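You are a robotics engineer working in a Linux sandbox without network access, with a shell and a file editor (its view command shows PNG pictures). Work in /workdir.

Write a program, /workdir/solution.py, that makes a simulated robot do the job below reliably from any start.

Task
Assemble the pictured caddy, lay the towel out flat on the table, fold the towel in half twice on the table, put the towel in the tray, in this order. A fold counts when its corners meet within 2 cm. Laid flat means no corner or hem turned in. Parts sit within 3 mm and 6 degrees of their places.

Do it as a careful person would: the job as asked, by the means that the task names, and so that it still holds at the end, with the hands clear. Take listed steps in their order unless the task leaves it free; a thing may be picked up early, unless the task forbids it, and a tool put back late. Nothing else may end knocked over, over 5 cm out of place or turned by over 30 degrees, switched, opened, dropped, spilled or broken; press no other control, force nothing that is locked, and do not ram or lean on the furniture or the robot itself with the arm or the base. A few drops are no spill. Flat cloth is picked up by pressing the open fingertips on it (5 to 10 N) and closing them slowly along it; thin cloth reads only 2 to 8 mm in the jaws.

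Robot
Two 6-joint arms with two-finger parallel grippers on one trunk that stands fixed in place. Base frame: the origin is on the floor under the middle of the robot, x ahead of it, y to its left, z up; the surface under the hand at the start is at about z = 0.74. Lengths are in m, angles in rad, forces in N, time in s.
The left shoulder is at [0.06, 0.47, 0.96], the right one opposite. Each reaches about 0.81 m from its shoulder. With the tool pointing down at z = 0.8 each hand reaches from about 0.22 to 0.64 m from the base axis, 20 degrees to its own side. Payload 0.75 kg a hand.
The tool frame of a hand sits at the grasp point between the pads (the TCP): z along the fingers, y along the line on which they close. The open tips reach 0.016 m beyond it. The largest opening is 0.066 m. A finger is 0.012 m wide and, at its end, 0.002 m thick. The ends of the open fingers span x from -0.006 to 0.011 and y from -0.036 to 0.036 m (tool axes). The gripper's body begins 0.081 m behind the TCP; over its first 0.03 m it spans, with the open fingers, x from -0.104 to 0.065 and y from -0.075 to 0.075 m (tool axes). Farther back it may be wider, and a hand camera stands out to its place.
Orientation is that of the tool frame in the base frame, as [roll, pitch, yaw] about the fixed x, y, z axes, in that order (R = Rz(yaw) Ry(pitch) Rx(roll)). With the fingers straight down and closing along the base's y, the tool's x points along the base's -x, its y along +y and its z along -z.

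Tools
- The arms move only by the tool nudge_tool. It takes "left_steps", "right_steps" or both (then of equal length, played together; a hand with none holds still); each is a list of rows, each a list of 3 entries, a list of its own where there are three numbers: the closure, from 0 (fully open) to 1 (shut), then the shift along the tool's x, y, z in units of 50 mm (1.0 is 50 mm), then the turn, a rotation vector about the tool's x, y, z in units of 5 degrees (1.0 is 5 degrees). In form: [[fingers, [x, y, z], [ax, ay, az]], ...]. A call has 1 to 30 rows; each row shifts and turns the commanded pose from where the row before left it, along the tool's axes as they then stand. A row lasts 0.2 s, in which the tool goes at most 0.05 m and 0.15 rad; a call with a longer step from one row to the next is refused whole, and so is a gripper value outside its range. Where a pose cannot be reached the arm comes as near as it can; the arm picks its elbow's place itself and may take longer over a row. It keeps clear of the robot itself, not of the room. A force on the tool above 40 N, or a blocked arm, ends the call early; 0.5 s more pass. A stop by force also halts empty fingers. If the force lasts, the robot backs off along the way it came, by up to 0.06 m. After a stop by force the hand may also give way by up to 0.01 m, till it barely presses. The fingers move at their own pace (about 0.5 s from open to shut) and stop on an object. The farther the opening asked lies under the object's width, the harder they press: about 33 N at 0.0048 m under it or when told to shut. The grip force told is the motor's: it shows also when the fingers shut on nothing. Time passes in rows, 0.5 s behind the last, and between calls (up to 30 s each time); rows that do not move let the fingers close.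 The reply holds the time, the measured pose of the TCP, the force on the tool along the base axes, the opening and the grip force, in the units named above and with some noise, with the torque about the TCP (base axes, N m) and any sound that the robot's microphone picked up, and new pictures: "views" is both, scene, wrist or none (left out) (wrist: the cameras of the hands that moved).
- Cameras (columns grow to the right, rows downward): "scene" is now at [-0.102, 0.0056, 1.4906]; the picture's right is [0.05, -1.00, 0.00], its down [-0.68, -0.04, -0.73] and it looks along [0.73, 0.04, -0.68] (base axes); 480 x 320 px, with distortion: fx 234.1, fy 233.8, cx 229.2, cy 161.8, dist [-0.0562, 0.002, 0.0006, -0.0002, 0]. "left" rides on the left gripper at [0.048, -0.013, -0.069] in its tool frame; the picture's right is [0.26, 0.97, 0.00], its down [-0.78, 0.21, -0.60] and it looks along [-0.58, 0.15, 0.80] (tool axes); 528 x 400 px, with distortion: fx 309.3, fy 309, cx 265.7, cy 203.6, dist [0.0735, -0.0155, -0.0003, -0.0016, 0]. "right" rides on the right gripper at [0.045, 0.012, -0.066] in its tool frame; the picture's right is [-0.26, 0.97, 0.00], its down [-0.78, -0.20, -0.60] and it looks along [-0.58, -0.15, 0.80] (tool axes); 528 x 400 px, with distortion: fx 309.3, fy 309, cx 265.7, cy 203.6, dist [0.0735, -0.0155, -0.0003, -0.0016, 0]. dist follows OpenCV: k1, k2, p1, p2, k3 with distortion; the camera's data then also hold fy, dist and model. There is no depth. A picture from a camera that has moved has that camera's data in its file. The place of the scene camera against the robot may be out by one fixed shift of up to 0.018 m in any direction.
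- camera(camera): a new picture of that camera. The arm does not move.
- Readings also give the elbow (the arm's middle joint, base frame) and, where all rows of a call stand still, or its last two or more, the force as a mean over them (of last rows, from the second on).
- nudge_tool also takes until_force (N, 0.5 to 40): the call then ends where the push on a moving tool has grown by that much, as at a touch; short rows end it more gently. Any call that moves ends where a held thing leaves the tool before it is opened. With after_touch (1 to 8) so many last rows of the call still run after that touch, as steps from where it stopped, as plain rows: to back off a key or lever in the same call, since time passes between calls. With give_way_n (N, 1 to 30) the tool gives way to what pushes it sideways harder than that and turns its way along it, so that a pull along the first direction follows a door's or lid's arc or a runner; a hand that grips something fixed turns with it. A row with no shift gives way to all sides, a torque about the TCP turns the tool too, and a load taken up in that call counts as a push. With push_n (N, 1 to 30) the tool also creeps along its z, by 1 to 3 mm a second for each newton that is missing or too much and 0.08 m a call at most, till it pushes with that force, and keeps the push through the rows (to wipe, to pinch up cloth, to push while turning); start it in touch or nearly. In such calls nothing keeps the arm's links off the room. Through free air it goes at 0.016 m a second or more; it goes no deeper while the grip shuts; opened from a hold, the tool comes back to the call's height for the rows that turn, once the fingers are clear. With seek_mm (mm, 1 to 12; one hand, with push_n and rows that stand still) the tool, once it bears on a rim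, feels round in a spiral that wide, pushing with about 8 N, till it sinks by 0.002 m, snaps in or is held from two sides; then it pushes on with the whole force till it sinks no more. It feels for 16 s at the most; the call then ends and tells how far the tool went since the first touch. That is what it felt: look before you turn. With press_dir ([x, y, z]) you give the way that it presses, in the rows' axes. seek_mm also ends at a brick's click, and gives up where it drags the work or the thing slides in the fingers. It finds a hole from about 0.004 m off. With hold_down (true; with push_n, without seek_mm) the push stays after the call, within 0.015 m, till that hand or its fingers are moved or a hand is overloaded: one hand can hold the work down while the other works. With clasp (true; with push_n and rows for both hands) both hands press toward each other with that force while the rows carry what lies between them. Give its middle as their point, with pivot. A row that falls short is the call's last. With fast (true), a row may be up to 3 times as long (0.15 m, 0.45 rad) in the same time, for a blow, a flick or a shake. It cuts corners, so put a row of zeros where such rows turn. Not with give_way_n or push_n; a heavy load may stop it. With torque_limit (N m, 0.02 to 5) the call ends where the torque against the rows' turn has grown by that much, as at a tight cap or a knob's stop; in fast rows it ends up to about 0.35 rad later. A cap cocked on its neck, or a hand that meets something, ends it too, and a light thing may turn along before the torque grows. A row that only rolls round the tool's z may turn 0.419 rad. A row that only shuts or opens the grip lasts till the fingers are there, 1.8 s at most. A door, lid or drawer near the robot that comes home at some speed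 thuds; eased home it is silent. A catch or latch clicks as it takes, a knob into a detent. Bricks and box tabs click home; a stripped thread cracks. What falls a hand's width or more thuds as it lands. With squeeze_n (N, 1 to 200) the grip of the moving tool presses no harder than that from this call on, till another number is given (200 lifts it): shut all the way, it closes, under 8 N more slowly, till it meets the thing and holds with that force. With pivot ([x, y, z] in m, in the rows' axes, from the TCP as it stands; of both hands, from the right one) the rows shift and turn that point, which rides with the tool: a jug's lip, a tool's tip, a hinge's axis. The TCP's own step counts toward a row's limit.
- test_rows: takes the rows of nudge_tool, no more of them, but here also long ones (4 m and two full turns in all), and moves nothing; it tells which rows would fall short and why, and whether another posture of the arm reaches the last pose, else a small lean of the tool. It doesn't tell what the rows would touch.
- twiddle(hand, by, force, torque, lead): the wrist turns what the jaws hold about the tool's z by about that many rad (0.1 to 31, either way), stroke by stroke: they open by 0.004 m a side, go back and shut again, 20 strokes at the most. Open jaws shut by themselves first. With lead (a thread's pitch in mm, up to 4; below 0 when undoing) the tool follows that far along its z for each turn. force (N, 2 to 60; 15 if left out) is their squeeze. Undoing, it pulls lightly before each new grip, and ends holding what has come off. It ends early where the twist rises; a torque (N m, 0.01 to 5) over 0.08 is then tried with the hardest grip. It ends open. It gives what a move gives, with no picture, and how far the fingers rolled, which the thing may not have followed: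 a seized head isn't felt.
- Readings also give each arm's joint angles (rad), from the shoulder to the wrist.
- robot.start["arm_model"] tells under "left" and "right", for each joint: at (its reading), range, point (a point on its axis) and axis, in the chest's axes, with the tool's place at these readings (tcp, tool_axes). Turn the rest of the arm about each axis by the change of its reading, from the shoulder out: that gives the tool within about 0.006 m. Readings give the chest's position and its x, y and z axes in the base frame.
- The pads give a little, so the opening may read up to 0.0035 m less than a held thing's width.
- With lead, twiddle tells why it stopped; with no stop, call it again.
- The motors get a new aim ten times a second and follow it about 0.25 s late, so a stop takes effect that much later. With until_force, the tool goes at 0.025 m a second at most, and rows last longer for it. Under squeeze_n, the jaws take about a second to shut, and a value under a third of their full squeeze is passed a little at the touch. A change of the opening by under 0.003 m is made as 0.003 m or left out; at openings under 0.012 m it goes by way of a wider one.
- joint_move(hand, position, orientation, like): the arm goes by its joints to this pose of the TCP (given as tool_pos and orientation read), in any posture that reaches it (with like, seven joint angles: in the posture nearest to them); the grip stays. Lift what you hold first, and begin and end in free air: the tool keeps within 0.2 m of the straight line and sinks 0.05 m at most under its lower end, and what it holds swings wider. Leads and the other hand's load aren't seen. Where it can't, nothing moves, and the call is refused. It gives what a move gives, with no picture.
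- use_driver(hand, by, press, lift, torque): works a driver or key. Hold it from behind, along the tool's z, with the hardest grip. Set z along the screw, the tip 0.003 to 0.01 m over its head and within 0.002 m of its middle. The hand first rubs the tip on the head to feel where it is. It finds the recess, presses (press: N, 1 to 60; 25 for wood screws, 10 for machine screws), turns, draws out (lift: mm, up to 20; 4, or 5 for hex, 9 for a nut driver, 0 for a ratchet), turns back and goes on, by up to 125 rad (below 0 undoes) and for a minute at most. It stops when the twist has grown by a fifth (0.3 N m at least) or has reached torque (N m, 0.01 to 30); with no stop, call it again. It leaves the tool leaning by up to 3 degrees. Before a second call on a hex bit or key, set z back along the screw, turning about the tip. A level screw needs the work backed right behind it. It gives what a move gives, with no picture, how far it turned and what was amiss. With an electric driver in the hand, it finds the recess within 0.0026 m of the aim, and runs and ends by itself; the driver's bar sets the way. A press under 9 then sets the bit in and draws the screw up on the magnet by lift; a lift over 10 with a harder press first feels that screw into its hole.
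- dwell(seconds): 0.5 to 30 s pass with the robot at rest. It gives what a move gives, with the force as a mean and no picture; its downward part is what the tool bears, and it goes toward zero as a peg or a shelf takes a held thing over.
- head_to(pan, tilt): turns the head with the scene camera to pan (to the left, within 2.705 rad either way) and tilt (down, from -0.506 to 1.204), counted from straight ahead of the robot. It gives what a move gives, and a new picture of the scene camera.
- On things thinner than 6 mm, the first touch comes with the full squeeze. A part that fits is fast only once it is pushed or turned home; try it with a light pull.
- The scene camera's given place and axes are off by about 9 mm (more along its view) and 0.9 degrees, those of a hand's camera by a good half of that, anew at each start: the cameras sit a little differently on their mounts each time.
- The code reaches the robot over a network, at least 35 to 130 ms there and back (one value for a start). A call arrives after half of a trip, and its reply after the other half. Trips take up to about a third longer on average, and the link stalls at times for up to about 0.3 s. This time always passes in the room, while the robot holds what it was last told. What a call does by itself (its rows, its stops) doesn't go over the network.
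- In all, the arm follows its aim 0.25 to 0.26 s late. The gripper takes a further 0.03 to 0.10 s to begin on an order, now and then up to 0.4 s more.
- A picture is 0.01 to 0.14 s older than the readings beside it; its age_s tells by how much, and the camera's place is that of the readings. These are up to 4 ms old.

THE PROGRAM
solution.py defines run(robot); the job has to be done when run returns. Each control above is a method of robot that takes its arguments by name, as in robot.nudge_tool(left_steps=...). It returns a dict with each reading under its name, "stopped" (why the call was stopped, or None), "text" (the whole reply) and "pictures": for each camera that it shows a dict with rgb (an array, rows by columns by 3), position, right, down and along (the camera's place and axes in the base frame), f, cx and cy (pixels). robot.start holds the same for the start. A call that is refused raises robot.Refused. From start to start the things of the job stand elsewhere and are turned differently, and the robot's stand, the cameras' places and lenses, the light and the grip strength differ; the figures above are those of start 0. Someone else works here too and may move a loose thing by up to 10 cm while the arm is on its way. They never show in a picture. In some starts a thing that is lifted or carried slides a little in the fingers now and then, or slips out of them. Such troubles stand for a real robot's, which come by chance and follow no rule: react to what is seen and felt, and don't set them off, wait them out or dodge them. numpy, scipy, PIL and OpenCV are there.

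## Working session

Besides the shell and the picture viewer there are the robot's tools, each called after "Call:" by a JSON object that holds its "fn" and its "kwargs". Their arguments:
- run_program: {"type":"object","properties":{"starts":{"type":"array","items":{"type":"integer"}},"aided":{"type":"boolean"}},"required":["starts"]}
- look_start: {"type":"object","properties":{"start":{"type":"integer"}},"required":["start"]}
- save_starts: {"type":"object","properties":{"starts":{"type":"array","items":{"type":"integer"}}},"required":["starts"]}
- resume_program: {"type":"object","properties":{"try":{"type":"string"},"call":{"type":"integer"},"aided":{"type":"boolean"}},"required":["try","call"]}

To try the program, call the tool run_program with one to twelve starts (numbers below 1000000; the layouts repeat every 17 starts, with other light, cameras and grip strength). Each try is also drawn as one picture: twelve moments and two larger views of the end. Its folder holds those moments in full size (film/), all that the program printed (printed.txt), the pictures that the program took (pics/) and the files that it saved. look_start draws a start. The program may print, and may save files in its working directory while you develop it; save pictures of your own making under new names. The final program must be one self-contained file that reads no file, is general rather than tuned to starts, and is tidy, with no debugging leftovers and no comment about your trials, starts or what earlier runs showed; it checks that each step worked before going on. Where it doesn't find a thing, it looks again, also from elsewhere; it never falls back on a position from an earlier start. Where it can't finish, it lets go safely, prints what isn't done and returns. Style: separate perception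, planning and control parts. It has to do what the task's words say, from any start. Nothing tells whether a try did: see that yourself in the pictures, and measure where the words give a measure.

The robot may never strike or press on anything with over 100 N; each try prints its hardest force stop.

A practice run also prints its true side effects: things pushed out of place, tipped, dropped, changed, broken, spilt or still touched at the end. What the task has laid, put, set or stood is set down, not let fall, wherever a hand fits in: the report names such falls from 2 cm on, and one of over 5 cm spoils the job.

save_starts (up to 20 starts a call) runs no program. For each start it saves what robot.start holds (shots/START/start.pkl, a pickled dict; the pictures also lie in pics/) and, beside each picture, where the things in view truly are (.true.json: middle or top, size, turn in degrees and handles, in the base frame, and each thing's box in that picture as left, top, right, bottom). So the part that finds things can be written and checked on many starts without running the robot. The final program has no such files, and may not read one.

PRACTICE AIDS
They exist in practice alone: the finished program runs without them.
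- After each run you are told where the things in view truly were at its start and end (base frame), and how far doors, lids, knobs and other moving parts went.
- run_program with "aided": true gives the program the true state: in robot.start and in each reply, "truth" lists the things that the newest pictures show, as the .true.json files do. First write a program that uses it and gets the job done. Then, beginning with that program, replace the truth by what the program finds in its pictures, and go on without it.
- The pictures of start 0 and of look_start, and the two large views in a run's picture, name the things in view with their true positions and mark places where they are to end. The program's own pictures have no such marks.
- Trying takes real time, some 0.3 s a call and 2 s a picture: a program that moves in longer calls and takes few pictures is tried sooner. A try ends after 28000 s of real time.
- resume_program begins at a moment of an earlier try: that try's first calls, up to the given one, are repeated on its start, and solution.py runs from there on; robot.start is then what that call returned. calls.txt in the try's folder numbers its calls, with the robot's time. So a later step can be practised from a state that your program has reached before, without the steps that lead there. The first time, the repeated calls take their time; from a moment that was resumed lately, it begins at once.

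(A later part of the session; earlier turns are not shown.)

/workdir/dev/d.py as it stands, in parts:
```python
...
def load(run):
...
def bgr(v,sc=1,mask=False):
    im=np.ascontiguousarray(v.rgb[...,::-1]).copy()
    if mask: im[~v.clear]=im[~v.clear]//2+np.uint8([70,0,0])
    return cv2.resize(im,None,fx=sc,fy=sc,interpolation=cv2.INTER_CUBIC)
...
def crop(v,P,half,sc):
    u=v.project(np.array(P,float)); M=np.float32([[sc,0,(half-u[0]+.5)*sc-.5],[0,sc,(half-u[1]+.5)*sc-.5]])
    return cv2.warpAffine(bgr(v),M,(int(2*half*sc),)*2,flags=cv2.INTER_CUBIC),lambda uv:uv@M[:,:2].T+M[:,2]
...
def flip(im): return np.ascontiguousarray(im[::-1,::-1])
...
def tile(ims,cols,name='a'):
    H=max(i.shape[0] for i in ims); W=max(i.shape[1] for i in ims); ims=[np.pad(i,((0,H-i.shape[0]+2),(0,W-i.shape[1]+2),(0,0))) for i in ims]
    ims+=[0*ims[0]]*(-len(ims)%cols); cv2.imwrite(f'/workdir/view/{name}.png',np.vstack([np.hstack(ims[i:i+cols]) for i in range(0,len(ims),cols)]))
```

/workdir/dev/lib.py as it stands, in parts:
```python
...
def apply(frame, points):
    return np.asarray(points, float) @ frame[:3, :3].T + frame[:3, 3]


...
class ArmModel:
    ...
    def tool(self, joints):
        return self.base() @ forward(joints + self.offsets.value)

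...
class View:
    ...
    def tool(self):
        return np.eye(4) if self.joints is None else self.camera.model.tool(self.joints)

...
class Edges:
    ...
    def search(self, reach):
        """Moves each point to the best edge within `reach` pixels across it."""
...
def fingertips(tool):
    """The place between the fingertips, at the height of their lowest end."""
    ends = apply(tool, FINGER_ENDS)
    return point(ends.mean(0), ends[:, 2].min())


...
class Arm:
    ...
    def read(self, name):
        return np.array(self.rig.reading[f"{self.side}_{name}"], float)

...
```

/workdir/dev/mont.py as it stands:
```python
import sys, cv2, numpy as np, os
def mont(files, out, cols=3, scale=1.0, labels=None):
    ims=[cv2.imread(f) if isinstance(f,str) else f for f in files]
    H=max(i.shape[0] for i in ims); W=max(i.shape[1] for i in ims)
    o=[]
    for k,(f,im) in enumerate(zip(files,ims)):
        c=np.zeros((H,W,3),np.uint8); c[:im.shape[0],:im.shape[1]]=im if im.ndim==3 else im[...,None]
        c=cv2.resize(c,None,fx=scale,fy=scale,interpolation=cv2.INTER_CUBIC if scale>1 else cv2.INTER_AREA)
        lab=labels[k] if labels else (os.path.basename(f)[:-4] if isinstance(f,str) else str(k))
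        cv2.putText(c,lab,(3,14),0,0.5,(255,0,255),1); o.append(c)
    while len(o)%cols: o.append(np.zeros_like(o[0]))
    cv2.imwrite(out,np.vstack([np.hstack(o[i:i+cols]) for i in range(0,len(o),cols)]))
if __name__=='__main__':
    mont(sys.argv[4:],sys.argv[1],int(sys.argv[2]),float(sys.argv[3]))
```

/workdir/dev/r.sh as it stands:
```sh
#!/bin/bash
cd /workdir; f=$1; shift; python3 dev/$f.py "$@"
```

```bash
cd /workdir && cat > dev/t126.py <<'E'
from d import *
import re
ims=[]
for s in sys.argv[2].split(','):
    run=f'{sys.argv[1]}_start{s}'; rig,V,T=load(run); txt=open(f'/workdir/runs/{run}/notes.txt').read()
    a=int(re.search(r'DONE turn_packet # (\d+)',txt)[1]); b=int(re.search(r'TRAY # (\d+)',txt)[1])
    pin=[(int(m[1]),m[2]) for m in re.finditer(r'pinch # (\d+) (.)',txt) if a<int(m[1])<b]
    v=min([v for v in V['left'] if v.call>=a],key=lambda v:v.call); C=apply(rig.w.toMine,v.truth['towel']['own_corners']).mean(0)
    ims.append(flip(crop(v,C,150,1)[0]))
    for side in 'lr':
        n=max(n for n,x in pin if x==side); v=max([v for v in V['left' if side=='l' else 'right'] if v.call<=n+1],key=lambda v:v.call)
        ims.append(flip(crop(v,fingertips(v.tool()),150,1)[0]))
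    v=min([v for v in V['scene'] if v.call>=b-1],key=lambda v:v.call); C=apply(rig.w.toMine,v.truth['towel']['own_corners']).mean(0)
    ims.append(crop(v,C,50,3)[0])
    v=min([v for v in V['scene'] if v.call>=b+9],key=lambda v:v.call); C=apply(rig.w.toMine,v.truth['towel']['own_corners']).mean(0)
    ims.append(crop(v,C,50,3)[0])
tile(ims,5)
E
sh dev/r.sh t126 063 0,21,26,6,14,4
```

```text
(no output)
```

View /workdir/view/a.png

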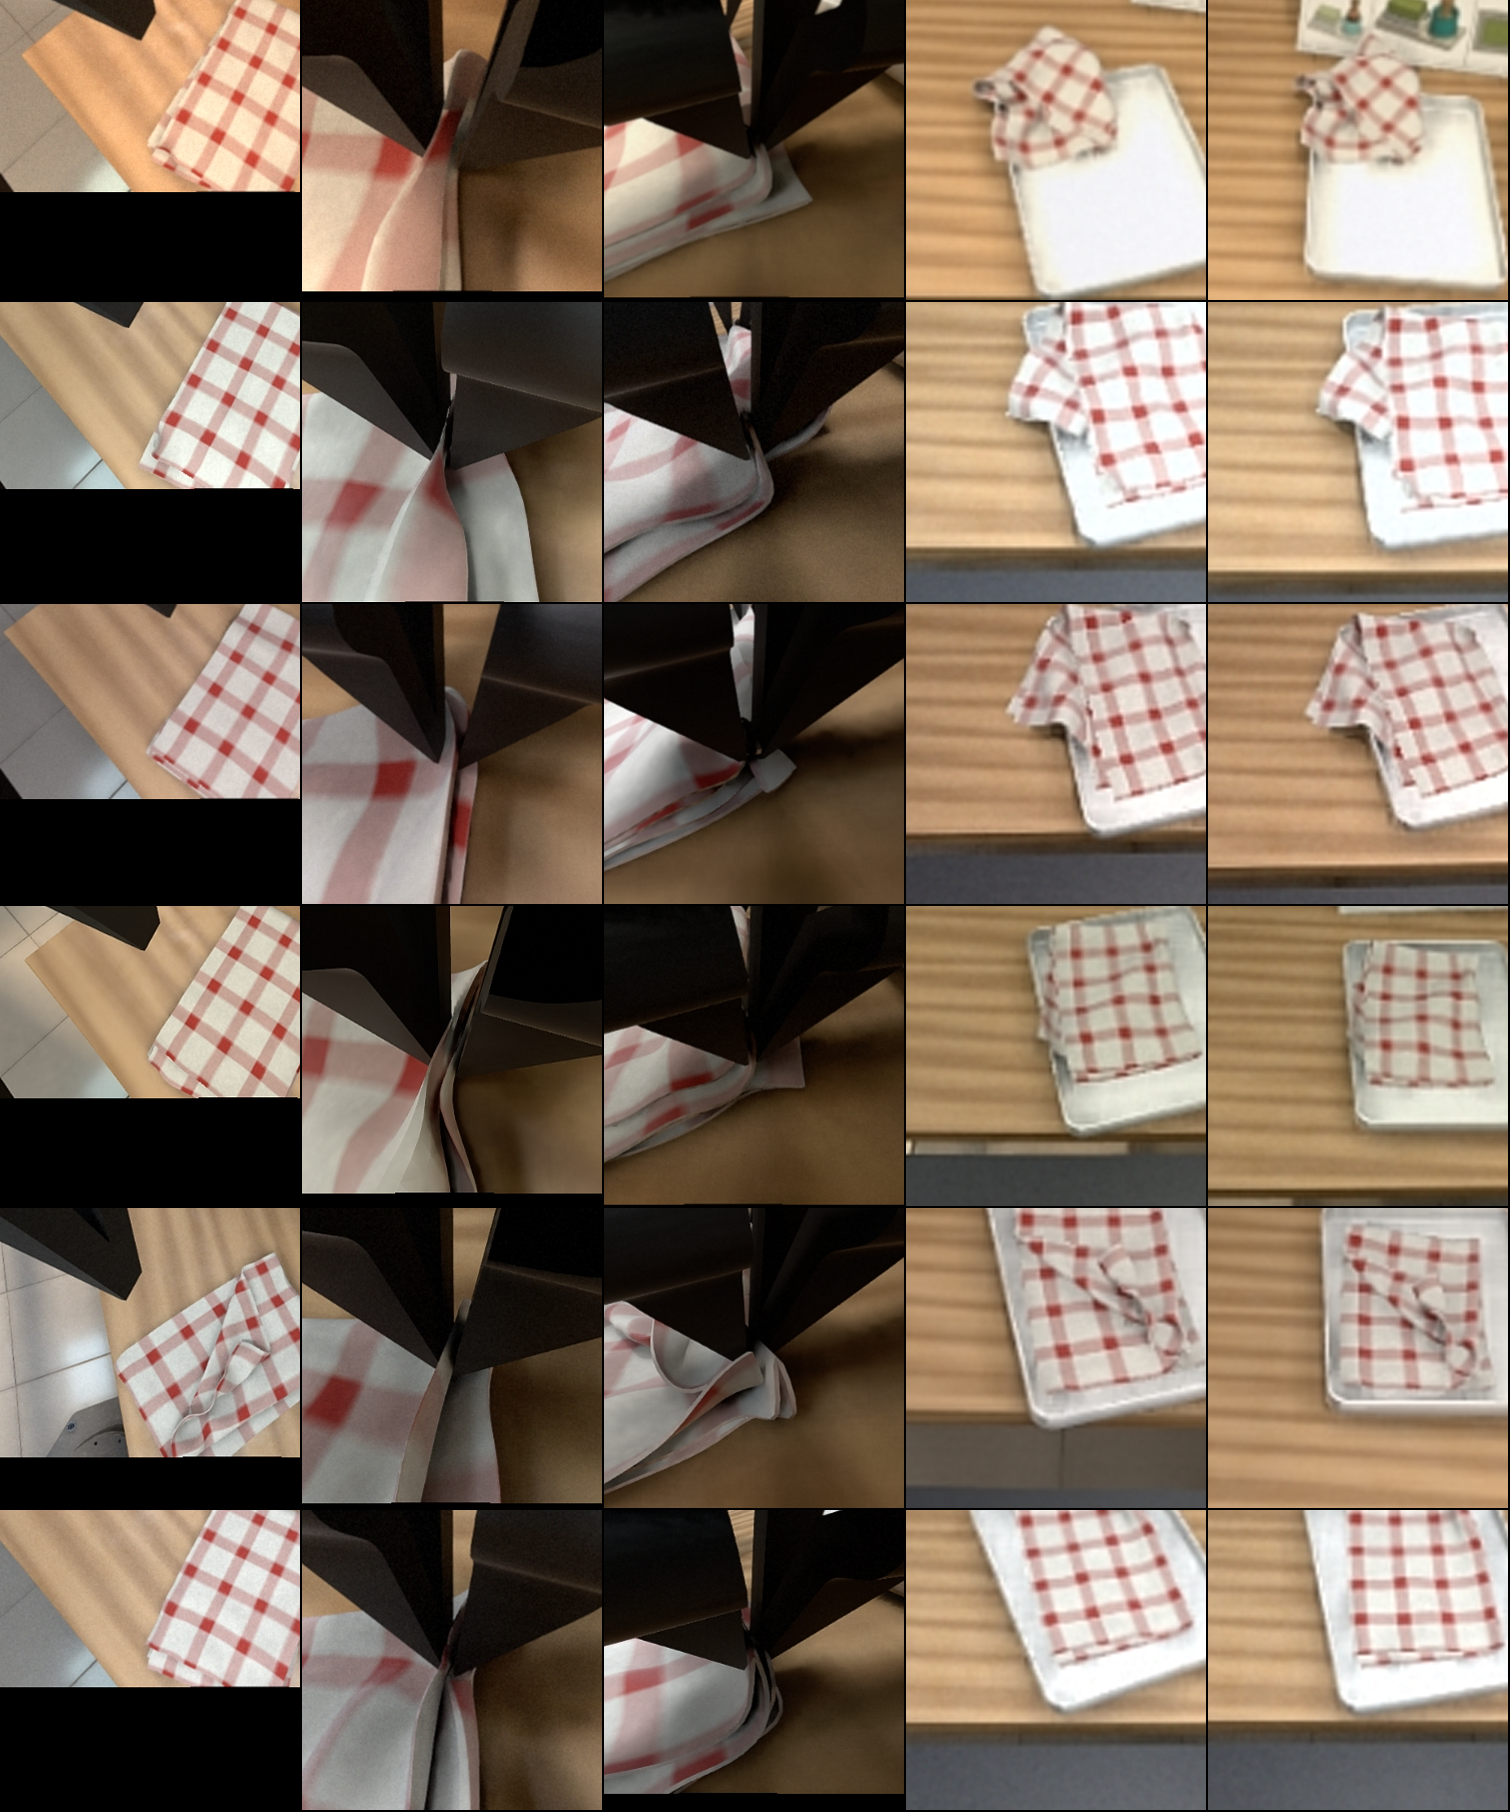

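```bash
cd /workdir && cat src/24_cloth.py
```

```text
# ======================================================================================
# Perception: the towel
# ======================================================================================

CLOTH = TABLE + 0.002  # height of flat cloth
TOWEL_LENGTH, TOWEL_WIDTH = 0.468, 0.33


def redness(view):
    """Above 0 on the towel's red checks, however the light is tinted."""
    return view.tones[..., 0] - view.tones[..., 1] * WHITE[0] / WHITE[1] - 0.14


def clothness(view, chart, bare):
    """0 on the wood, 1 on the towel, whose red and white checks are both bluer than the wood.
    Both levels are taken from where the view shows the bare cells of a chart."""
    blue = view.tones[..., 1] / WHITE[1]
    levels, count = chart.merge([view], [blue], CLOTH)
    seen, checks = bare & (count > 0), shrunk(chart.merge([view], [redness(view)], CLOTH)[0] > 0, 1)
    cloth = levels[seen & ~checks & grown(checks & seen, round(0.008 / chart.cell))]
    cloth = max(np.median(cloth), 0.65) if len(cloth) else 1.0
    wood = levels[seen & (levels < cloth - 0.4)]
    wood = np.median(wood) if len(wood) else cloth - 0.8
    return np.clip((blue - wood) / (cloth - wood), 0, 1)


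def fit_line(points):
    """A point on the best line through the points, its direction and their scatter round it."""
    middle = points.mean(0)
    _, spread, axes = np.linalg.svd(points - middle, full_matrices=False)
    return middle, axes[0] * np.sign(axes[0] @ (points[-1] - points[0])), spread[1] / np.sqrt(len(points))


def crossing(first, second):
    """Where two lines, each a point and a direction, meet."""
    steps = np.linalg.lstsq(np.column_stack([first[1], -second[1]]), second[0] - first[0], rcond=None)[0]
    return first[0] + steps[0] * first[1]


class Tip:
    """A point of the towel's outline, with the heading from it into the cloth and the directions
    of its two flanks."""

    def __init__(self, contour, index, reach):
        sides = [contour[(index + way * np.arange(reach // 6, reach)) % len(contour)] for way in (1, -1)]
        lines = [fit_line(side) for side in sides]
        self.place = contour[index]
        self.bluntness = length(crossing(*lines) - self.place)
        if self.bluntness < 0.006:
            self.place = crossing(*lines)
        self.inward = bearing(lines[0][1] + lines[1][1])
        self.angle = float(np.arccos(np.clip(lines[0][1] @ lines[1][1], -1, 1)))
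        self.roughness = max(line[2] for line in lines)
        self.flanks = [line[1] for line in lines]

    def inside(self, depth):
        return self.place + depth * heading(self.inward)[:2]


class Outline:
    """The towel's outline on a chart of the table, as far as the views show it."""

    STEP = 0.001  # distance between the points of the contour

    def __init__(self, views, chart, table):
        """`table` tells which places lie on the table, and at which of them it is bare."""
        top, bare = table.covers(chart.xy), table.bare(chart.xy)
        for eye in map(View.eye, views):
            bare &= ~table.in_tray(chart.xy + (eye[:2] - chart.xy) * TRAY_SIZE[2] / (eye[2] - TABLE), -0.004)
        share, count = chart.merge(views, [clothness(view, chart, bare) for view in views], CLOTH, least=True)
        self.red = chart.merge(views, [redness(view) for view in views], CLOTH)[0]
        self.chart, self.seen, self.known = chart, count > 0, (count > 0) & bare
        checks = shrunk(self.red > 0, 1) & top
        red = grown(checks, round(0.054 / chart.cell))
        beyond_sheen = grown(shrunk(share > 0.78, round(0.002 / chart.cell)), round(0.006 / chart.cell))
        cloth = np.where(self.known, red, shrunk(red, round(0.05 / chart.cell))) & top & beyond_sheen & (share > 0.5)
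        cloth |= grown(checks, 1) & grown(cloth, round(0.012 / chart.cell)) & top
        found, labels = cv2.connectedComponents(np.uint8(cloth))
        red_areas = np.bincount(labels[self.red > 0], minlength=found + 1)[1:] * chart.cell**2
        if red_areas.max() < 0.0001:
            raise Failure("the towel is not in view")
        self.mask = labels == 1 + red_areas.argmax()
        border = max(cv2.findContours(np.uint8(self.mask), cv2.RETR_EXTERNAL, cv2.CHAIN_APPROX_NONE)[0], key=len)
        border = gaussian_filter1d(np.float32(chart.places(border[:, 0])), 1.0, axis=0, mode="wrap")
        self.area = cv2.contourArea(border)
        closed = np.vstack([border, border[:1]])
        run = np.r_[0, np.cumsum(np.linalg.norm(np.diff(closed, axis=0), axis=1))]
        self.contour = np.stack([np.interp(np.arange(0, run[-1], self.STEP), run, c) for c in closed.T], -1)
        self.sure = lookup(shrunk(np.pad(self.known, 1), 2)[1:-1, 1:-1], chart.cells(self.contour))

    def tip_at(self, index, reach=0.035):
        return Tip(self.contour, index, round(reach / self.STEP))

    def tips(self, reach=0.035, widest=2.2):
        """The points at which the outline turns outward through less than the angle `widest`."""
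        count, steps = len(self.contour), round(reach / self.STEP)
        ahead, behind = (unit(np.roll(self.contour, way * steps * 2 // 3, 0) - self.contour) for way in (-1, 1))
        angles = np.arccos(np.clip((ahead * behind).sum(1), -1, 1))
        convex = lookup(self.mask, self.chart.cells(self.contour + unit(ahead + behind) * reach / 4))
        angles[~convex] = np.pi
        sharpest = angles == minimum_filter1d(angles, steps, mode="wrap")
        sure = minimum_filter1d(self.sure, steps, mode="wrap")
        return [self.tip_at(i, reach) for i in range(count) if sharpest[i] and sure[i] and angles[i] < widest]

    def tip_toward(self, outward, near=None, within=0.06):
        """The point of the outline that lies farthest along a heading, of those near a place."""
        usable = np.ones(len(self.contour), bool)
        if near is not None:
            usable = self.sure & (np.linalg.norm(self.contour - near[:2], axis=1) < within)
        if not usable.any():
            raise Failure("the towel is not where it was seen")
        return self.tip_at(np.where(usable, self.contour @ heading(outward)[:2], -np.inf).argmax(), 0.04)

    def border(self, inner, inward):
        """Where the line through a place with the heading `inward` comes onto the cloth."""
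        places = inner[:2] + np.arange(0.02, -0.07, -self.STEP / 2)[:, None] * heading(inward)[:2]
        covered = np.flatnonzero(lookup(self.mask, self.chart.cells(places)))
        return places[covered[-1]] if len(covered) else inner[:2]

    def edge_points(self, middle, outward, half_length, within=0.035):
        """Points of the edge that faces `outward` and passes near `middle`, over `half_length` to either side."""
        ahead, across = heading(outward)[:2], heading(outward + np.pi / 2)[:2]
        offsets = self.contour - middle[:2]
        close, points = np.abs(offsets @ ahead) < within, []
        for station in np.arange(-half_length, half_length, 0.003):
            column = np.flatnonzero(close & (np.abs(offsets @ across - station) < 0.0015))
            if len(column) and self.sure[index := column[(offsets[column] @ ahead).argmax()]]:
                points.append(self.contour[index])
        return points

    def distance_from(self, corners):
        """The farthest that the outline lies from the sides of a polygon."""
        polygon = np.float32(corners * 1000)
        return max(abs(cv2.pointPolygonTest(polygon, tuple(place * 1000), True)) for place in self.contour[::4]) / 1000

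    def shows(self, place):
        """Whether the views show a place and what is round it."""
        return lookup(self.seen, self.chart.cells(place[:2] + circle(0.012, 0)[:, :2])).all()

    def edges_at(self, tip, outward, sideways):
        """The lines of the two edges that face these headings, a little way from the tip between them."""
        return (fit_edge(self.edge_points(tip - 0.05 * heading(sideways)[:2], outward, 0.03)),
                fit_edge(self.edge_points(tip - 0.045 * heading(outward)[:2], sideways, 0.025)))

    def corner(self, near, outward, sideways):
        """Where the two edges that face these headings would meet if the corner lay quite flat."""
        tip = self.tip_toward(bearing(heading(outward) + heading(sideways)), near).place
        with contextlib.suppress(Failure):
            if length((corner := crossing(*self.edges_at(tip, outward, sideways))) - tip) < 0.025:
                return corner
        return tip

    def dog_ear(self, near, inward):
        """Where a corner would lie if it were flat, and how far short of that the cloth ends. If its
        edges are not square to each other, more than its tip is turned in."""
        tip = self.tip_toward(inward + np.pi, near).place
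        with contextlib.suppress(Failure):
            edges = self.edges_at(tip, inward + 0.75 * np.pi, inward - 0.75 * np.pi)
            if abs(edges[0][1] @ edges[1][1]) < 0.24:
                offsets = self.contour - (corner := crossing(*edges))
                return corner, (offsets @ heading(inward)[:2]).min(where=np.linalg.norm(offsets, axis=1) < 0.06, initial=0.06)
        return tip - 0.015 * heading(inward)[:2], 0.025

    def stripes(self, region, angle):
        """How clearly the checks in a region run along and across a heading."""
        inner = np.float32(shrunk(self.mask, 3))
        red = self.red - cv2.GaussianBlur(self.red * inner, (0, 0), 10) / (cv2.GaussianBlur(inner, (0, 0), 10) + 1e-3)
        region, energy = np.float32(region) * inner, 0.0
        for way in (angle, angle + np.pi / 2):
            kernel, step = np.zeros((35, 35), np.float32), np.round(17 * heading(way)[1::-1]).astype(int)
            cv2.line(kernel, 17 - step, 17 + step, 1)
            along, share = (cv2.filter2D(image, -1, kernel / kernel.sum()) for image in (red * region, region))
            energy += (along[share > 0.9]**2).sum() / ((share > 0.9).sum() + 1)
        return energy


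def fit_edge(points):
    """The line through most of the points."""
    if len(points := np.array(points)) < 8:
        raise Failure("an edge of the towel is hidden")
    line = fit_line(points)
    for _ in range(3):
        distances = np.abs((points - line[0]) @ [line[1][1], -line[1][0]])
        line = fit_line(points[distances <= max(np.percentile(distances, 70), 0.002)])
    return line


def far_corners(outlines, guesses, yaw):
    """The left and right end of the edge that faces a heading, from outlines that show parts of it.
    One of the ends may be hidden."""
    ahead, width = heading(yaw)[:2], length(guesses[0] - guesses[1])

    def edge(*where):
        return fit_edge([place for outline in outlines for place in outline.edge_points(*where, 0.05)])

    leftward, spots = unit(guesses[0] - guesses[1]), []
    for side, guess in zip((1, -1), guesses):
        with contextlib.suppress(Failure):
            spots.append(edge(guess - side * 0.045 * leftward, yaw, 0.035))
    if not spots:
        raise Failure("the towel's far side is hidden")
    leftward = unit(spots[0][0] - spots[1][0]) if len(spots) == 2 else unit(leftward + spots[0][1] * np.sign(spots[0][1] @ leftward))
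    far_side, middles = (spots[0][0], leftward), []
    for side, guess in zip((1, -1), guesses):
        with contextlib.suppress(Failure):
            beside = edge(crossing(far_side, (guess, ahead)) - 0.04 * ahead, yaw + side * np.pi / 2, 0.028)[0]
            middles.append(far_side[0] + ((beside - far_side[0]) @ leftward - side * width / 2) * leftward)
    if not middles:
        raise Failure("the towel's far corners are hidden")
    return np.mean(middles, 0) + np.outer([1, -1], leftward) * width / 2


def left_out(view, outward, table):
    """Whether a hand's picture shows cloth on the table just behind the finger on the side of a heading."""
    tool = view.tool()
    tips, outward, across = fingertips(tool), np.sign(tool[:3, 1] @ heading(outward)) * unit(tool[:2, 1]), unit(tool[:2, 0])
    places = [[point(tips[:2] + out * outward + side * across, CLOTH + 0.002) for out in np.arange(0.006, 0.0125, 0.002)]
              for side in np.arange(-0.004, 0.005, 0.002)]
    chart, pixels = Chart(tips - 0.12, tips + 0.12, 0.002), view.project(np.array(places))
    cloth = sample(np.float32(clothness(view, chart, table.bare(chart.xy))), pixels) > 0.5
    return (cloth & lookup(view.clear, pixels)).mean() > 0.35


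def checked_extent(view, middle):
    """The width and the length of the folded towel at a place, by its red checks, which show also in the white tray."""
    chart = Chart(middle[:2] - 0.2, middle[:2] + 0.2, 0.001)
    red = shrunk(chart.merge([view], [redness(view)], CLOTH + 0.006)[0] > 0, 1)
    labels = cv2.connectedComponents(np.uint8(grown(red, 12)))[1]
    if not red.any():
        raise Failure("the towel is not in view")
    return np.sort(cv2.minAreaRect(np.float32(chart.xy[red & (labels == np.bincount(labels[red]).argmax())]))[1])


def side_lengths(corners):
    return np.linalg.norm(np.roll(corners, -1, 0) - corners, axis=1)


class Sheet:
    """The towel seen as a quadrangle. Its corners are in the order near left, near right, far
    right, far left; `axis` is the heading of its longer sides, and `flaw` the farthest that the
    outline lies from the quadrangle's sides."""

    def __init__(self, outline):
        contour = outline.contour
        box = cv2.boxPoints(cv2.minAreaRect(np.float32(contour))).astype(float)
        box = np.array(sorted(box, key=lambda corner: (bearing(corner - box.mean(0)) - np.pi / 2) % (2 * np.pi)))
        sides = unit(np.roll(box, -1, 0) - box)
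        self.tips = [outline.tip_toward(bearing(outward)) for outward in np.roll(sides, 1, 0) - sides]
        self.corners = np.array([outline.corner(tip.place, bearing(before), bearing(-after))
                                 for tip, before, after in zip(self.tips, np.roll(sides, 1, 0), sides)])
        self.sides = side_lengths(self.corners)
        self.yaw = bearing(self.corners[[0, 3]].mean(0) - self.corners[[1, 2]].mean(0)) - np.pi / 2
        self.axis = self.yaw + np.pi / 2 * (self.sides[::2].sum() > self.sides[1::2].sum())
        self.outline, self.flaw = outline, outline.distance_from(self.corners)

    def measures(self, across, ahead, tolerance=0.028):
        """Whether it is a rectangle of about this size."""
        return np.abs(self.sides - [across, ahead] * 2).max() < tolerance and self.flaw < tolerance


class Hem:
    """The near side of a towel that is spread out somehow: its left and right corner, and how far
    it strays from a straight line between them."""

    def __init__(self, outline, yaw):
        self.tips = [outline.tip_toward(yaw + side * 2.4) for side in (1, -1)]
        self.corners = np.array([tip.place for tip in self.tips])
        self.length = length(self.corners[0] - self.corners[1])
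        across = unit(self.corners[0] - self.corners[1])
        stations, depths = ((outline.contour - self.corners[1]) @ way for way in (across, [across[1], -across[0]]))
        samples = np.arange(0.015, max(self.length - 0.01, 0.06), 0.01)
        edge = [depths.min(where=np.abs(stations - station) < 0.005, initial=0.5) for station in samples]
        self.waviness = float(np.ptp(edge - np.polyval(np.polyfit(samples, edge, 2), samples)))

    @property
    def fair(self):
        return -0.045 < self.length - TOWEL_LENGTH < 0.03 and self.waviness < 0.03

    @property
    def neat(self):
        return (abs(self.length - TOWEL_LENGTH) < 0.03 and self.waviness < 0.015
                and all(abs(tip.angle - np.pi / 2) < 0.55 for tip in self.tips))


def uppermost_peak(outline, left, right):
    """Whether of two peaks of a towel that lies doubled along its diagonal the left one belongs
    to the upper layer: where the layers overlap, the checks then run along its hem."""
    way = np.sign(np.cos(left.inward))
    hems = left.inward - way * left.angle / 2, right.inward + way * right.angle / 2
    notch = crossing((left.place, heading(hems[0])[:2]), (right.place, heading(hems[1])[:2]))
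    offsets = outline.chart.xy - notch
    overlap = ((offsets @ heading(hems[0] + way * np.pi / 2)[:2] > 0) & (offsets @ heading(hems[1] - way * np.pi / 2)[:2] > 0)
               & (np.linalg.norm(offsets, axis=2) < 0.16))
    return outline.stripes(overlap, hems[0]) > outline.stripes(overlap, hems[1])
```

```bash
cd /workdir && for s in 0 1 4 6 10 14 21 26; do echo == $s; awk '/DONE turn_strip/{p=1} /DONE fold_strip|NEXT/{p=0} p' runs/063_start$s/notes.txt | grep -E 'pinch|left_out|RETRY|far' | sed 's/, /,/g; s/ 0\./ ./g' | cut -c1-110 | awk '/left_out/{printf " LO:%s",$4; next} {printf "\n%s",$0}'; echo; done; cat dev/tw.py | head -70
```

```text
== 0

  pinch # 250 l [34,-6] F 9.0 at [307,213] ax 176 lean 6 w .0022 c 1 [-11,-132,6] []
  pinch # 251 r [34,-6] F 9.0 at [299,96] ax 168 lean 32 w .0019 c 1 [-5,-12,5] [[-7,-20,8]] LO:False
  pinch # 265 r [38,-6] F 11.0 at [311,105] ax 179 lean 32 w .0034 c 1 [-2,-22,5] [[-3,-5,26]] LO:False
  far # 269 [[487,214],[492,63]] guess [[506,228],[506,77]] true [[423,100],[421,84],[490,51],[484,50]]
== 1

== 4

  pinch # 386 l [34,-6] F 9.0 at [309,235] ax -179 lean 5 w .0023 c 1 [-8,-144,17] []
  pinch # 387 r [34,-6] F 9.0 at [311,117] ax -179 lean 32 w .0022 c 1 [-6,-28,20] [[-2,-28,23]] LO:False LO:False
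  far # 392 [[459,235],[460,74]] guess [[475,250],[475,89]] true [[392,92],[391,91],[462,82],[453,65]]
== 6

  pinch # 129 l [34,-6] F 9.0 at [296,216] ax 177 lean 5 w .0024 c 1 [-34,-140,7] []
  pinch # 130 r [34,-6] F 9.0 at [290,96] ax 169 lean 32 w .0018 c 1 [-8,-23,16] [[-17,-29,-6]] LO:False
  pinch # 145 r [38,-6] F 11.0 at [287,97] ax 174 lean 32 w .0027 c 0 [-4,-17,5] [[-8,-24,16]] LO:False
  far # 149 [[528,201],[504,41]] guess [[513,228],[513,66]] true [[426,75],[426,69],[498,38],[502,40]]
== 10

  pinch # 154 l [34,-6] F 9.0 at [333,189] ax -179 lean 8 w .0018 c 0 [-7,-139,7] []
  pinch # 155 r [34,-6] F 9.0 at [334,64] ax -179 lean 32 w .0024 c 1 [1,-13,1] [[-1,-13,20]] LO:False
  pinch # 168 l [38,-6] F 11.0 at [337,182] ax -179 lean 3 w .0018 c 0 [-17,-132,5] []
  pinch # 181 l [43,-6] F 12.0 at [355,183] ax 174 lean 4 w .0024 c 0 [-33,-129,7] [] LO:False
  far # 185 [[573,214],[554,51]] guess [[562,197],[561,32]] true [[474,46],[472,46],[560,50],[554,47]]
RETRY # 191 Failure("the towel's far side did not come within reach") <- advance fold_strip fold
RETRY # 198 Failure('the towel does not lie as it should') <- put_towel_away fold_twice advance
== 14

  pinch # 273 l [34,-6] F 9.0 at [324,171] ax 179 lean 5 w .0018 c 0 [-5,-126,-7] []
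  pinch # 274 r [34,-6] F 9.0 at [320,48] ax 179 lean 32 w .0018 c 0 [1,-5,0] [[-2,-22,-3]]
  pinch # 286 l [38,-6] F 11.0 at [326,169] ax 178 lean 3 w .0023 c 0 [-14,-107,10] []
  pinch # 287 r [38,-6] F 11.0 at [321,64] ax 178 lean 32 w .0023 c 0 [-3,-11,18] [[-5,-36,6]] LO:False LO:False
  far # 292 [[555,189],[532,43]] guess [[541,184],[542,36]] true [[456,56],[347,136],[530,43],[524,35]]
== 21

  pinch # 369 l [34,-6] F 9.0 at [309,240] ax 177 lean 5 w .0018 c 1 [-12,-145,-2] []
  pinch # 370 r [34,-6] F 9.0 at [303,119] ax 177 lean 32 w .0016 c 1 [-7,-22,-1] [[-3,-28,16]]
  pinch # 386 l [38,-6] F 11.0 at [320,235] ax 175 lean 3 w .0023 c 1 [-20,-136,-1] []
  pinch # 387 r [38,-6] F 11.0 at [310,121] ax 175 lean 32 w .0026 c 1 [-13,-20,-3] [[-7,-29,2]] LO:False LO:False
  far # 392 [[471,225],[453,70]] guess [[473,249],[473,92]] true [[383,93],[375,101],[455,68],[445,60]]
== 26

  pinch # 205 l [34,-6] F 9.0 at [312,201] ax -179 lean 5 w .0019 c 1 [-11,-143,7] []
  pinch # 206 r [34,-6] F 9.0 at [315,71] ax -179 lean 32 w .0024 c 1 [-2,-14,12] [[-9,-22,-4]] LO:False
  pinch # 221 l [38,-6] F 11.0 at [318,189] ax -180 lean 3 w .003 c 1 [-18,-126,15] [] LO:True
  pinch # 238 l [43,-6] F 12.0 at [300,196] ax -172 lean 5 w .0035 c 1 [10,-141,16] [] LO:False
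  far # 242 [[533,221],[508,55]] guess [[514,213],[515,46]] true [[414,51],[429,55],[504,53],[504,55]]
  pinch # 457 l [34,-6] F 9.0 at [320,217] ax -178 lean 5 w .0027 c 1 [8,-127,-3] []
  pinch # 458 r [34,-6] F 9.0 at [325,90] ax -178 lean 32 w .0027 c 1 [1,-3,3] [[-10,-18,-8]] LO:False LO:False
  far # 463 [[530,187],[496,20]] guess [[514,234],[515,63]] true [[417,72],[431,89],[502,28],[507,34]]
RETRY # 471 Failure('the towel does not lie as it should') <- put_towel_away fold_twice advance
def truec(): return apply(W.toMine,W.rig.robot.truth['towel']['own_corners']) if 'towel' in W.rig.robot.truth else np.zeros((4,3))
def _pinched(r,rig,poses,bite):
    rig.look(); c=truec()
    for a,T in poses.items():
        a.look(); d=c-a.tips; k=np.linalg.norm(d,axis=1).argmin()
        note('  pinch #',rig.robot.n,a.side[0],mm(bite[:2]),'F',bite.force,'at',mm(fingertips(T)[:2]),'ax',round(np.degrees(bearing(T[:3,1]))),'lean',round(np.degrees(np.arccos(min(1,-T[2,2])))),'w',a.width,'c',k,mm(d[k]),[mm(x) for j,x in enumerate(d) if j!=k and length(x)<.06])
after(globals(),'pinch',_pinched)
after(Sheet,'__init__',lambda r,s,o:o.area>.03 and s.flaw<.035 and note('  sheet',mm(s.sides),'yaw',round(np.degrees(s.yaw)),'flaw',mm(s.flaw),'blunt',mm([t.bluntness for t in s.tips]),'ang',[round(np.degrees(t.angle)) for t in s.tips],'area',round(o.area/TOWEL_LENGTH/TOWEL_WIDTH,2)))
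after(Hem,'__init__',lambda r,s,o,y:s.length>.3 and note('  hem',mm(s.length),'wav',mm(s.waviness),[round(np.degrees(t.angle)) for t in s.tips],s.neat,'area',round(o.area/TOWEL_LENGTH/TOWEL_WIDTH,2)))
after(globals(),'uppermost_peak',lambda r,*a:note('  left peak on top #',W.rig.robot.n,r))
after(TowelHands,'survey',lambda r,s:corners(W,'survey',False))
after(Spreading,'trail',lambda r,s,*a:(corners(W,'trail',False),r and note('  tail',mm(s.lane.local(r[0].place)),'dist',mm(length(r[0].place-s.left.tips[:2])),'angle',round(np.degrees(r[0].angle)))))
after(Spreading,'lay_diagonal',lambda r,s,m:corners(W,'diagonal',False))
after(Spreading,'upper_peak',lambda r,s,o:note('  peak',mm(r.place),round(np.degrees(r.angle))))
after(Spreading,'free_corner',lambda r,s,o:note('  free',mm(r[0].place),round(np.degrees(r[0].angle)),round(r[0].roughness*1000,1)))
def report(f): note('RETRY #' if isinstance(f,Failure) else 'BUG #',W.rig.robot.n,repr(f),'<-',' '.join(x.name for x in traceback.extract_tb(f.__traceback__) if x.name!='new'))
after(Spreading,'fling_flat',lambda r,s,x:note('MOVE fling',mm(x)))
after(Spreading,'turn_hem_in',lambda r,s,x:note('MOVE turn',mm(x)))
_so=smooth_out
def smooth_out(rig,arms,out):
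    corners(W,'  before wipe'); note('   tips',[mm(a.tips-[0,0,TABLE]) for a in arms]); _so(rig,arms,out)
def spread(tag):
    c=truec(); D=np.linalg.norm(c[:,None]-c[None],axis=2); note(tag,'#',W.rig.robot.n,'t',round(W.rig.reading['t']),pairs(),W.rig.robot.truth.get('towel',{}).get('lies_open'))
after(TowelHands,'slide_corner',lambda r,s,a,c:note('MOVE slide',a.side,mm(s.lane.local(c))))
after(Spreading,'fetch',lambda r,s,o:note('MOVE fetch'))
after(Spreading,'hang',lambda r,s,t:note('  hang',mm([r,s.span]),s.left.read('ft_force').round().tolist()))
after(globals(),'far_corners',lambda r,o,g,y:note('  far #',W.rig.robot.n,mm(r),'guess',mm(g),'true',mm(truec()[:,:2])))
after(globals(),'left_out',lambda r,v,o,t:note('  left_out #',W.rig.robot.n,r))
after(Folding,'turn_strip',lambda r,s,sh:r and (spread('DONE turn_strip'),note('  strip',mm([s.lane.local(c) for c in r.corners]))))
after(Folding,'turn_round',lambda r,s,*a:note('MOVE drag',round(np.degrees(a[2]))))
after(Workplace,'follow_tray',lambda r,s,v:(s.tray is not getattr(s,'old',s.tray) and note('TRAY MOVED',s.tray.place,s.old.place),setattr(s,'old',s.tray)))
after(Folding,'advance',lambda r,s,sh,step,*size:spread('DONE '+step.__name__))
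def pairs():
    c=truec(); return {f'{i}{j}':mm([length(c[i,:2]-c[j,:2]),length(c[i]-c[j])]) for i in range(4) for j in range(i) if length(c[i]-c[j])<.12}
after(Folding,'move_tray',lambda r,s,g,tol:note('  tray at #',W.rig.robot.n,mm(s.place.tray.place),round(s.place.tray.yaw,2),'goal',mm(g[:3,3]),round(bearing(g[:3,0]),2),'true',(t:=W.rig.robot.truth.get('tray') or W.rig.robot.truth.get('towel tray')) and (mm(apply(W.toMine,t.get('centre') or t['top'])),t.get('yaw'))))
def _dog(r,s,near,inward):
    c=truec(); k=np.linalg.norm(c[:,:2]-r[0],axis=1).argmin(); note('  EAR #',W.rig.robot.n,'c',k,'gap',mm(r[1]),'true in',mm((c[k,:2]-r[0])@heading(inward)[:2]),'z',mm(c[k,2]-TABLE),'at',mm(r[0]))
after(Outline,'dog_ear',_dog)
after(globals(),'iron',lambda r,rig,a,*x:note('MOVE iron',a.side))
after(Folding,'turn_packet',lambda r,s,sh:(spread('DONE turn_packet'),note('  packet',mm(r.corners),round(r.axis,2))))
def closeups(s,arm,places,tag):
    try:
        for p in places: s.look_down(arm,p,.19); note('  closeup #',W.rig.robot.n,tag)
    except Failure as e: note('no closeup',e)
    W.rest(arm)
def inward(sh,idx,by=.03): return [sh.corners[i]+by*1.4*unit(sh.corners.mean(0)-sh.corners[i]) for i in idx]
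def _tray(r,s,sh):
    W.rest(*s.arms); corners(W,'tray'); spread('TRAY'); note('  local',mm(apply(inverse(W.tray.pose()),truec())))
after(Folding,'put_in_tray',_tray)
after(globals(),'checked_extent',lambda r,v,m:spread('EXTENT %s'%mm(r)))
after(Spreading,'iron_corners',lambda r,s,sh:spread('CHECK %s'%(r,)))
after(Spreading,'next_move',lambda r,s,o,m,a:note('NEXT',r,m))
```

```bash
cd /workdir && cat > dev/t127.py <<'E'
from d import *
ims=[]
for spec in sys.argv[2].split(' '):
    s,rest=spec.split(':'); rig,V,T=load(f'{sys.argv[1]}_start{s}')
    for item in rest.split(','):
        cam={'l':'left','r':'right','s':'scene'}[item[0]]; n=int(item[1:]); v=max([v for v in V[cam] if v.call<=n],key=lambda v:v.call)
        if cam=='scene': im=crop(v,np.array([.47,.2,.74]),int(sys.argv[4]) if len(sys.argv)>4 else 100,1.5)[0]
        else: im=cv2.resize(flip(bgr(v,1.0))[:,64:464],(300,300),interpolation=cv2.INTER_AREA)
        im=cv2.resize(im,(300,300)); cv2.putText(im,f'{s} {item[0]}{v.call}',(4,16),0,.55,(0,255,255),2); ims.append(im)
tile(ims,int(sys.argv[3]))
E
sed -n '/^FLAT # 447/,/RETRY # 465/p' runs/063_start10/notes.txt | sed 's/, /,/g; s/ 0\./ ./g' | cut -c1-170; sed -n '/far # 185/,/RETRY # 198/p' runs/063_start10/notes.txt | sed 's/, /,/g; s/ 0\./ ./g' | cut -c1-170;  sed -n '/far # 463/,/RETRY # 471/p' runs/063_start26/notes.txt | sed 's/, /,/g; s/ 0\./ ./g' | cut -c1-170; sed -n '1,/RETRY # 74/p' runs/063_start2/notes.txt | tail -14 | sed 's/, /,/g; s/ 0\./ ./g' | cut -c1-170
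sh dev/r.sh t127 063 "10:l185,r185,s198,s447,s465 26:s447,l457,r458,r463,s471 14:r274,r287,r292,s300,s265 21:r387,l392,r392,s400,s356" 5
```

```text
FLAT # 447 t 1092 {} .98
  sheet [476,331,474,323] yaw -3 flaw 10 blunt [4,5,5,7] ang [92,106,100,77] area 1.01
  hem 473 wav 7 [93,106] True area 1.01
  pinch # 453 l [30,-6] F 7.0 at [336,470] ax -3 lean 5 w .0018 c 0 [-1,19,16] []
  pinch # 454 r [30,-6] F 7.0 at [315,36] ax -174 lean 5 w .0018 c 3 [0,2,2] []
  far # 457 [[490,489],[493,25]] guess [[498,486],[496,22]] true [[412,489],[484,490],[492,25],[402,41]]
  before wipe # 459 t 1124 [[480,493,27],[494,492,13],[499,27,1],[475,46,13]] open .48 top .778
   tips [[481,474,8],[474,43,7]]
survey # 465 t 1136 [[499,492,8],[497,493,6],[498,26,1],[484,43,12]] open .47 top .772
  sheet [505,160,473,154] yaw 0 flaw 20 blunt [5,3,3,6] ang [99,102,107,79] area .47
RETRY # 465 Failure('the towel does not lie as it should') <- put_towel_away fold_twice advance
  far # 185 [[573,214],[554,51]] guess [[562,197],[561,32]] true [[474,46],[472,46],[560,50],[554,47]]
RETRY # 191 Failure("the towel's far side did not come within reach") <- advance fold_strip fold
survey # 198 t 477 [[431,40,8],[405,45,4],[471,71,1],[465,68,1]] open .24 top .79
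  sheet [176,184,214,179] yaw -1 flaw 12 blunt [5,2,7,7] ang [90,113,115,79] area .23
RETRY # 198 Failure('the towel does not lie as it should') <- put_towel_away fold_twice advance
  far # 463 [[530,187],[496,20]] guess [[514,234],[515,63]] true [[417,72],[431,89],[502,28],[507,34]]
  before wipe # 465 t 1123 [[464,38,25],[477,51,19],[508,5,6],[513,16,1]] open .27 top .77
   tips [[502,171,15],[477,53,16]]
survey # 471 t 1136 [[475,35,20],[495,39,7],[508,5,6],[513,16,1]] open .27 top .766
RETRY # 471 Failure('the towel does not lie as it should') <- put_towel_away fold_twice advance
diagonal # 32 t 85 [[547,-58,52],[530,-73,103],[327,296,1],[528,379,77]] open .36 top .858
  hem 408 wav 21 [98,133] False area .6
  peak [325,298] 94
  pinch # 42 l [38,-6] F 7.0 at [358,270] ax 24 lean 3 w .0027 c 2 [-14,28,-11] []
  stop # 44 stopped in row 12 (left hand): the force on the tool changed by as muc
  hang [414,420] [-2.0,-9.0,-4.0]
MOVE turn 414
survey # 52 t 129 [[550,-33,1],[472,-8,19],[454,385,4],[370,312,30]] open .36 top .786
  hem 388 wav 37 [134,106] False area .39
NEXT open ['open']
  free [554,-28] 93 .7
  pinch # 65 l [30,-6] F 7.0 at [556,-25] ax 49 lean 40 w .0012 c 0 [-1,-3,13] []
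RETRY # 68 Failure('the towel slipped out of the fingers') <- lay_flat make_move take_diagonal take_tail trail carry
RETRY # 74 Failure('the towel is not in view') <- lay_flat survey __init__
```

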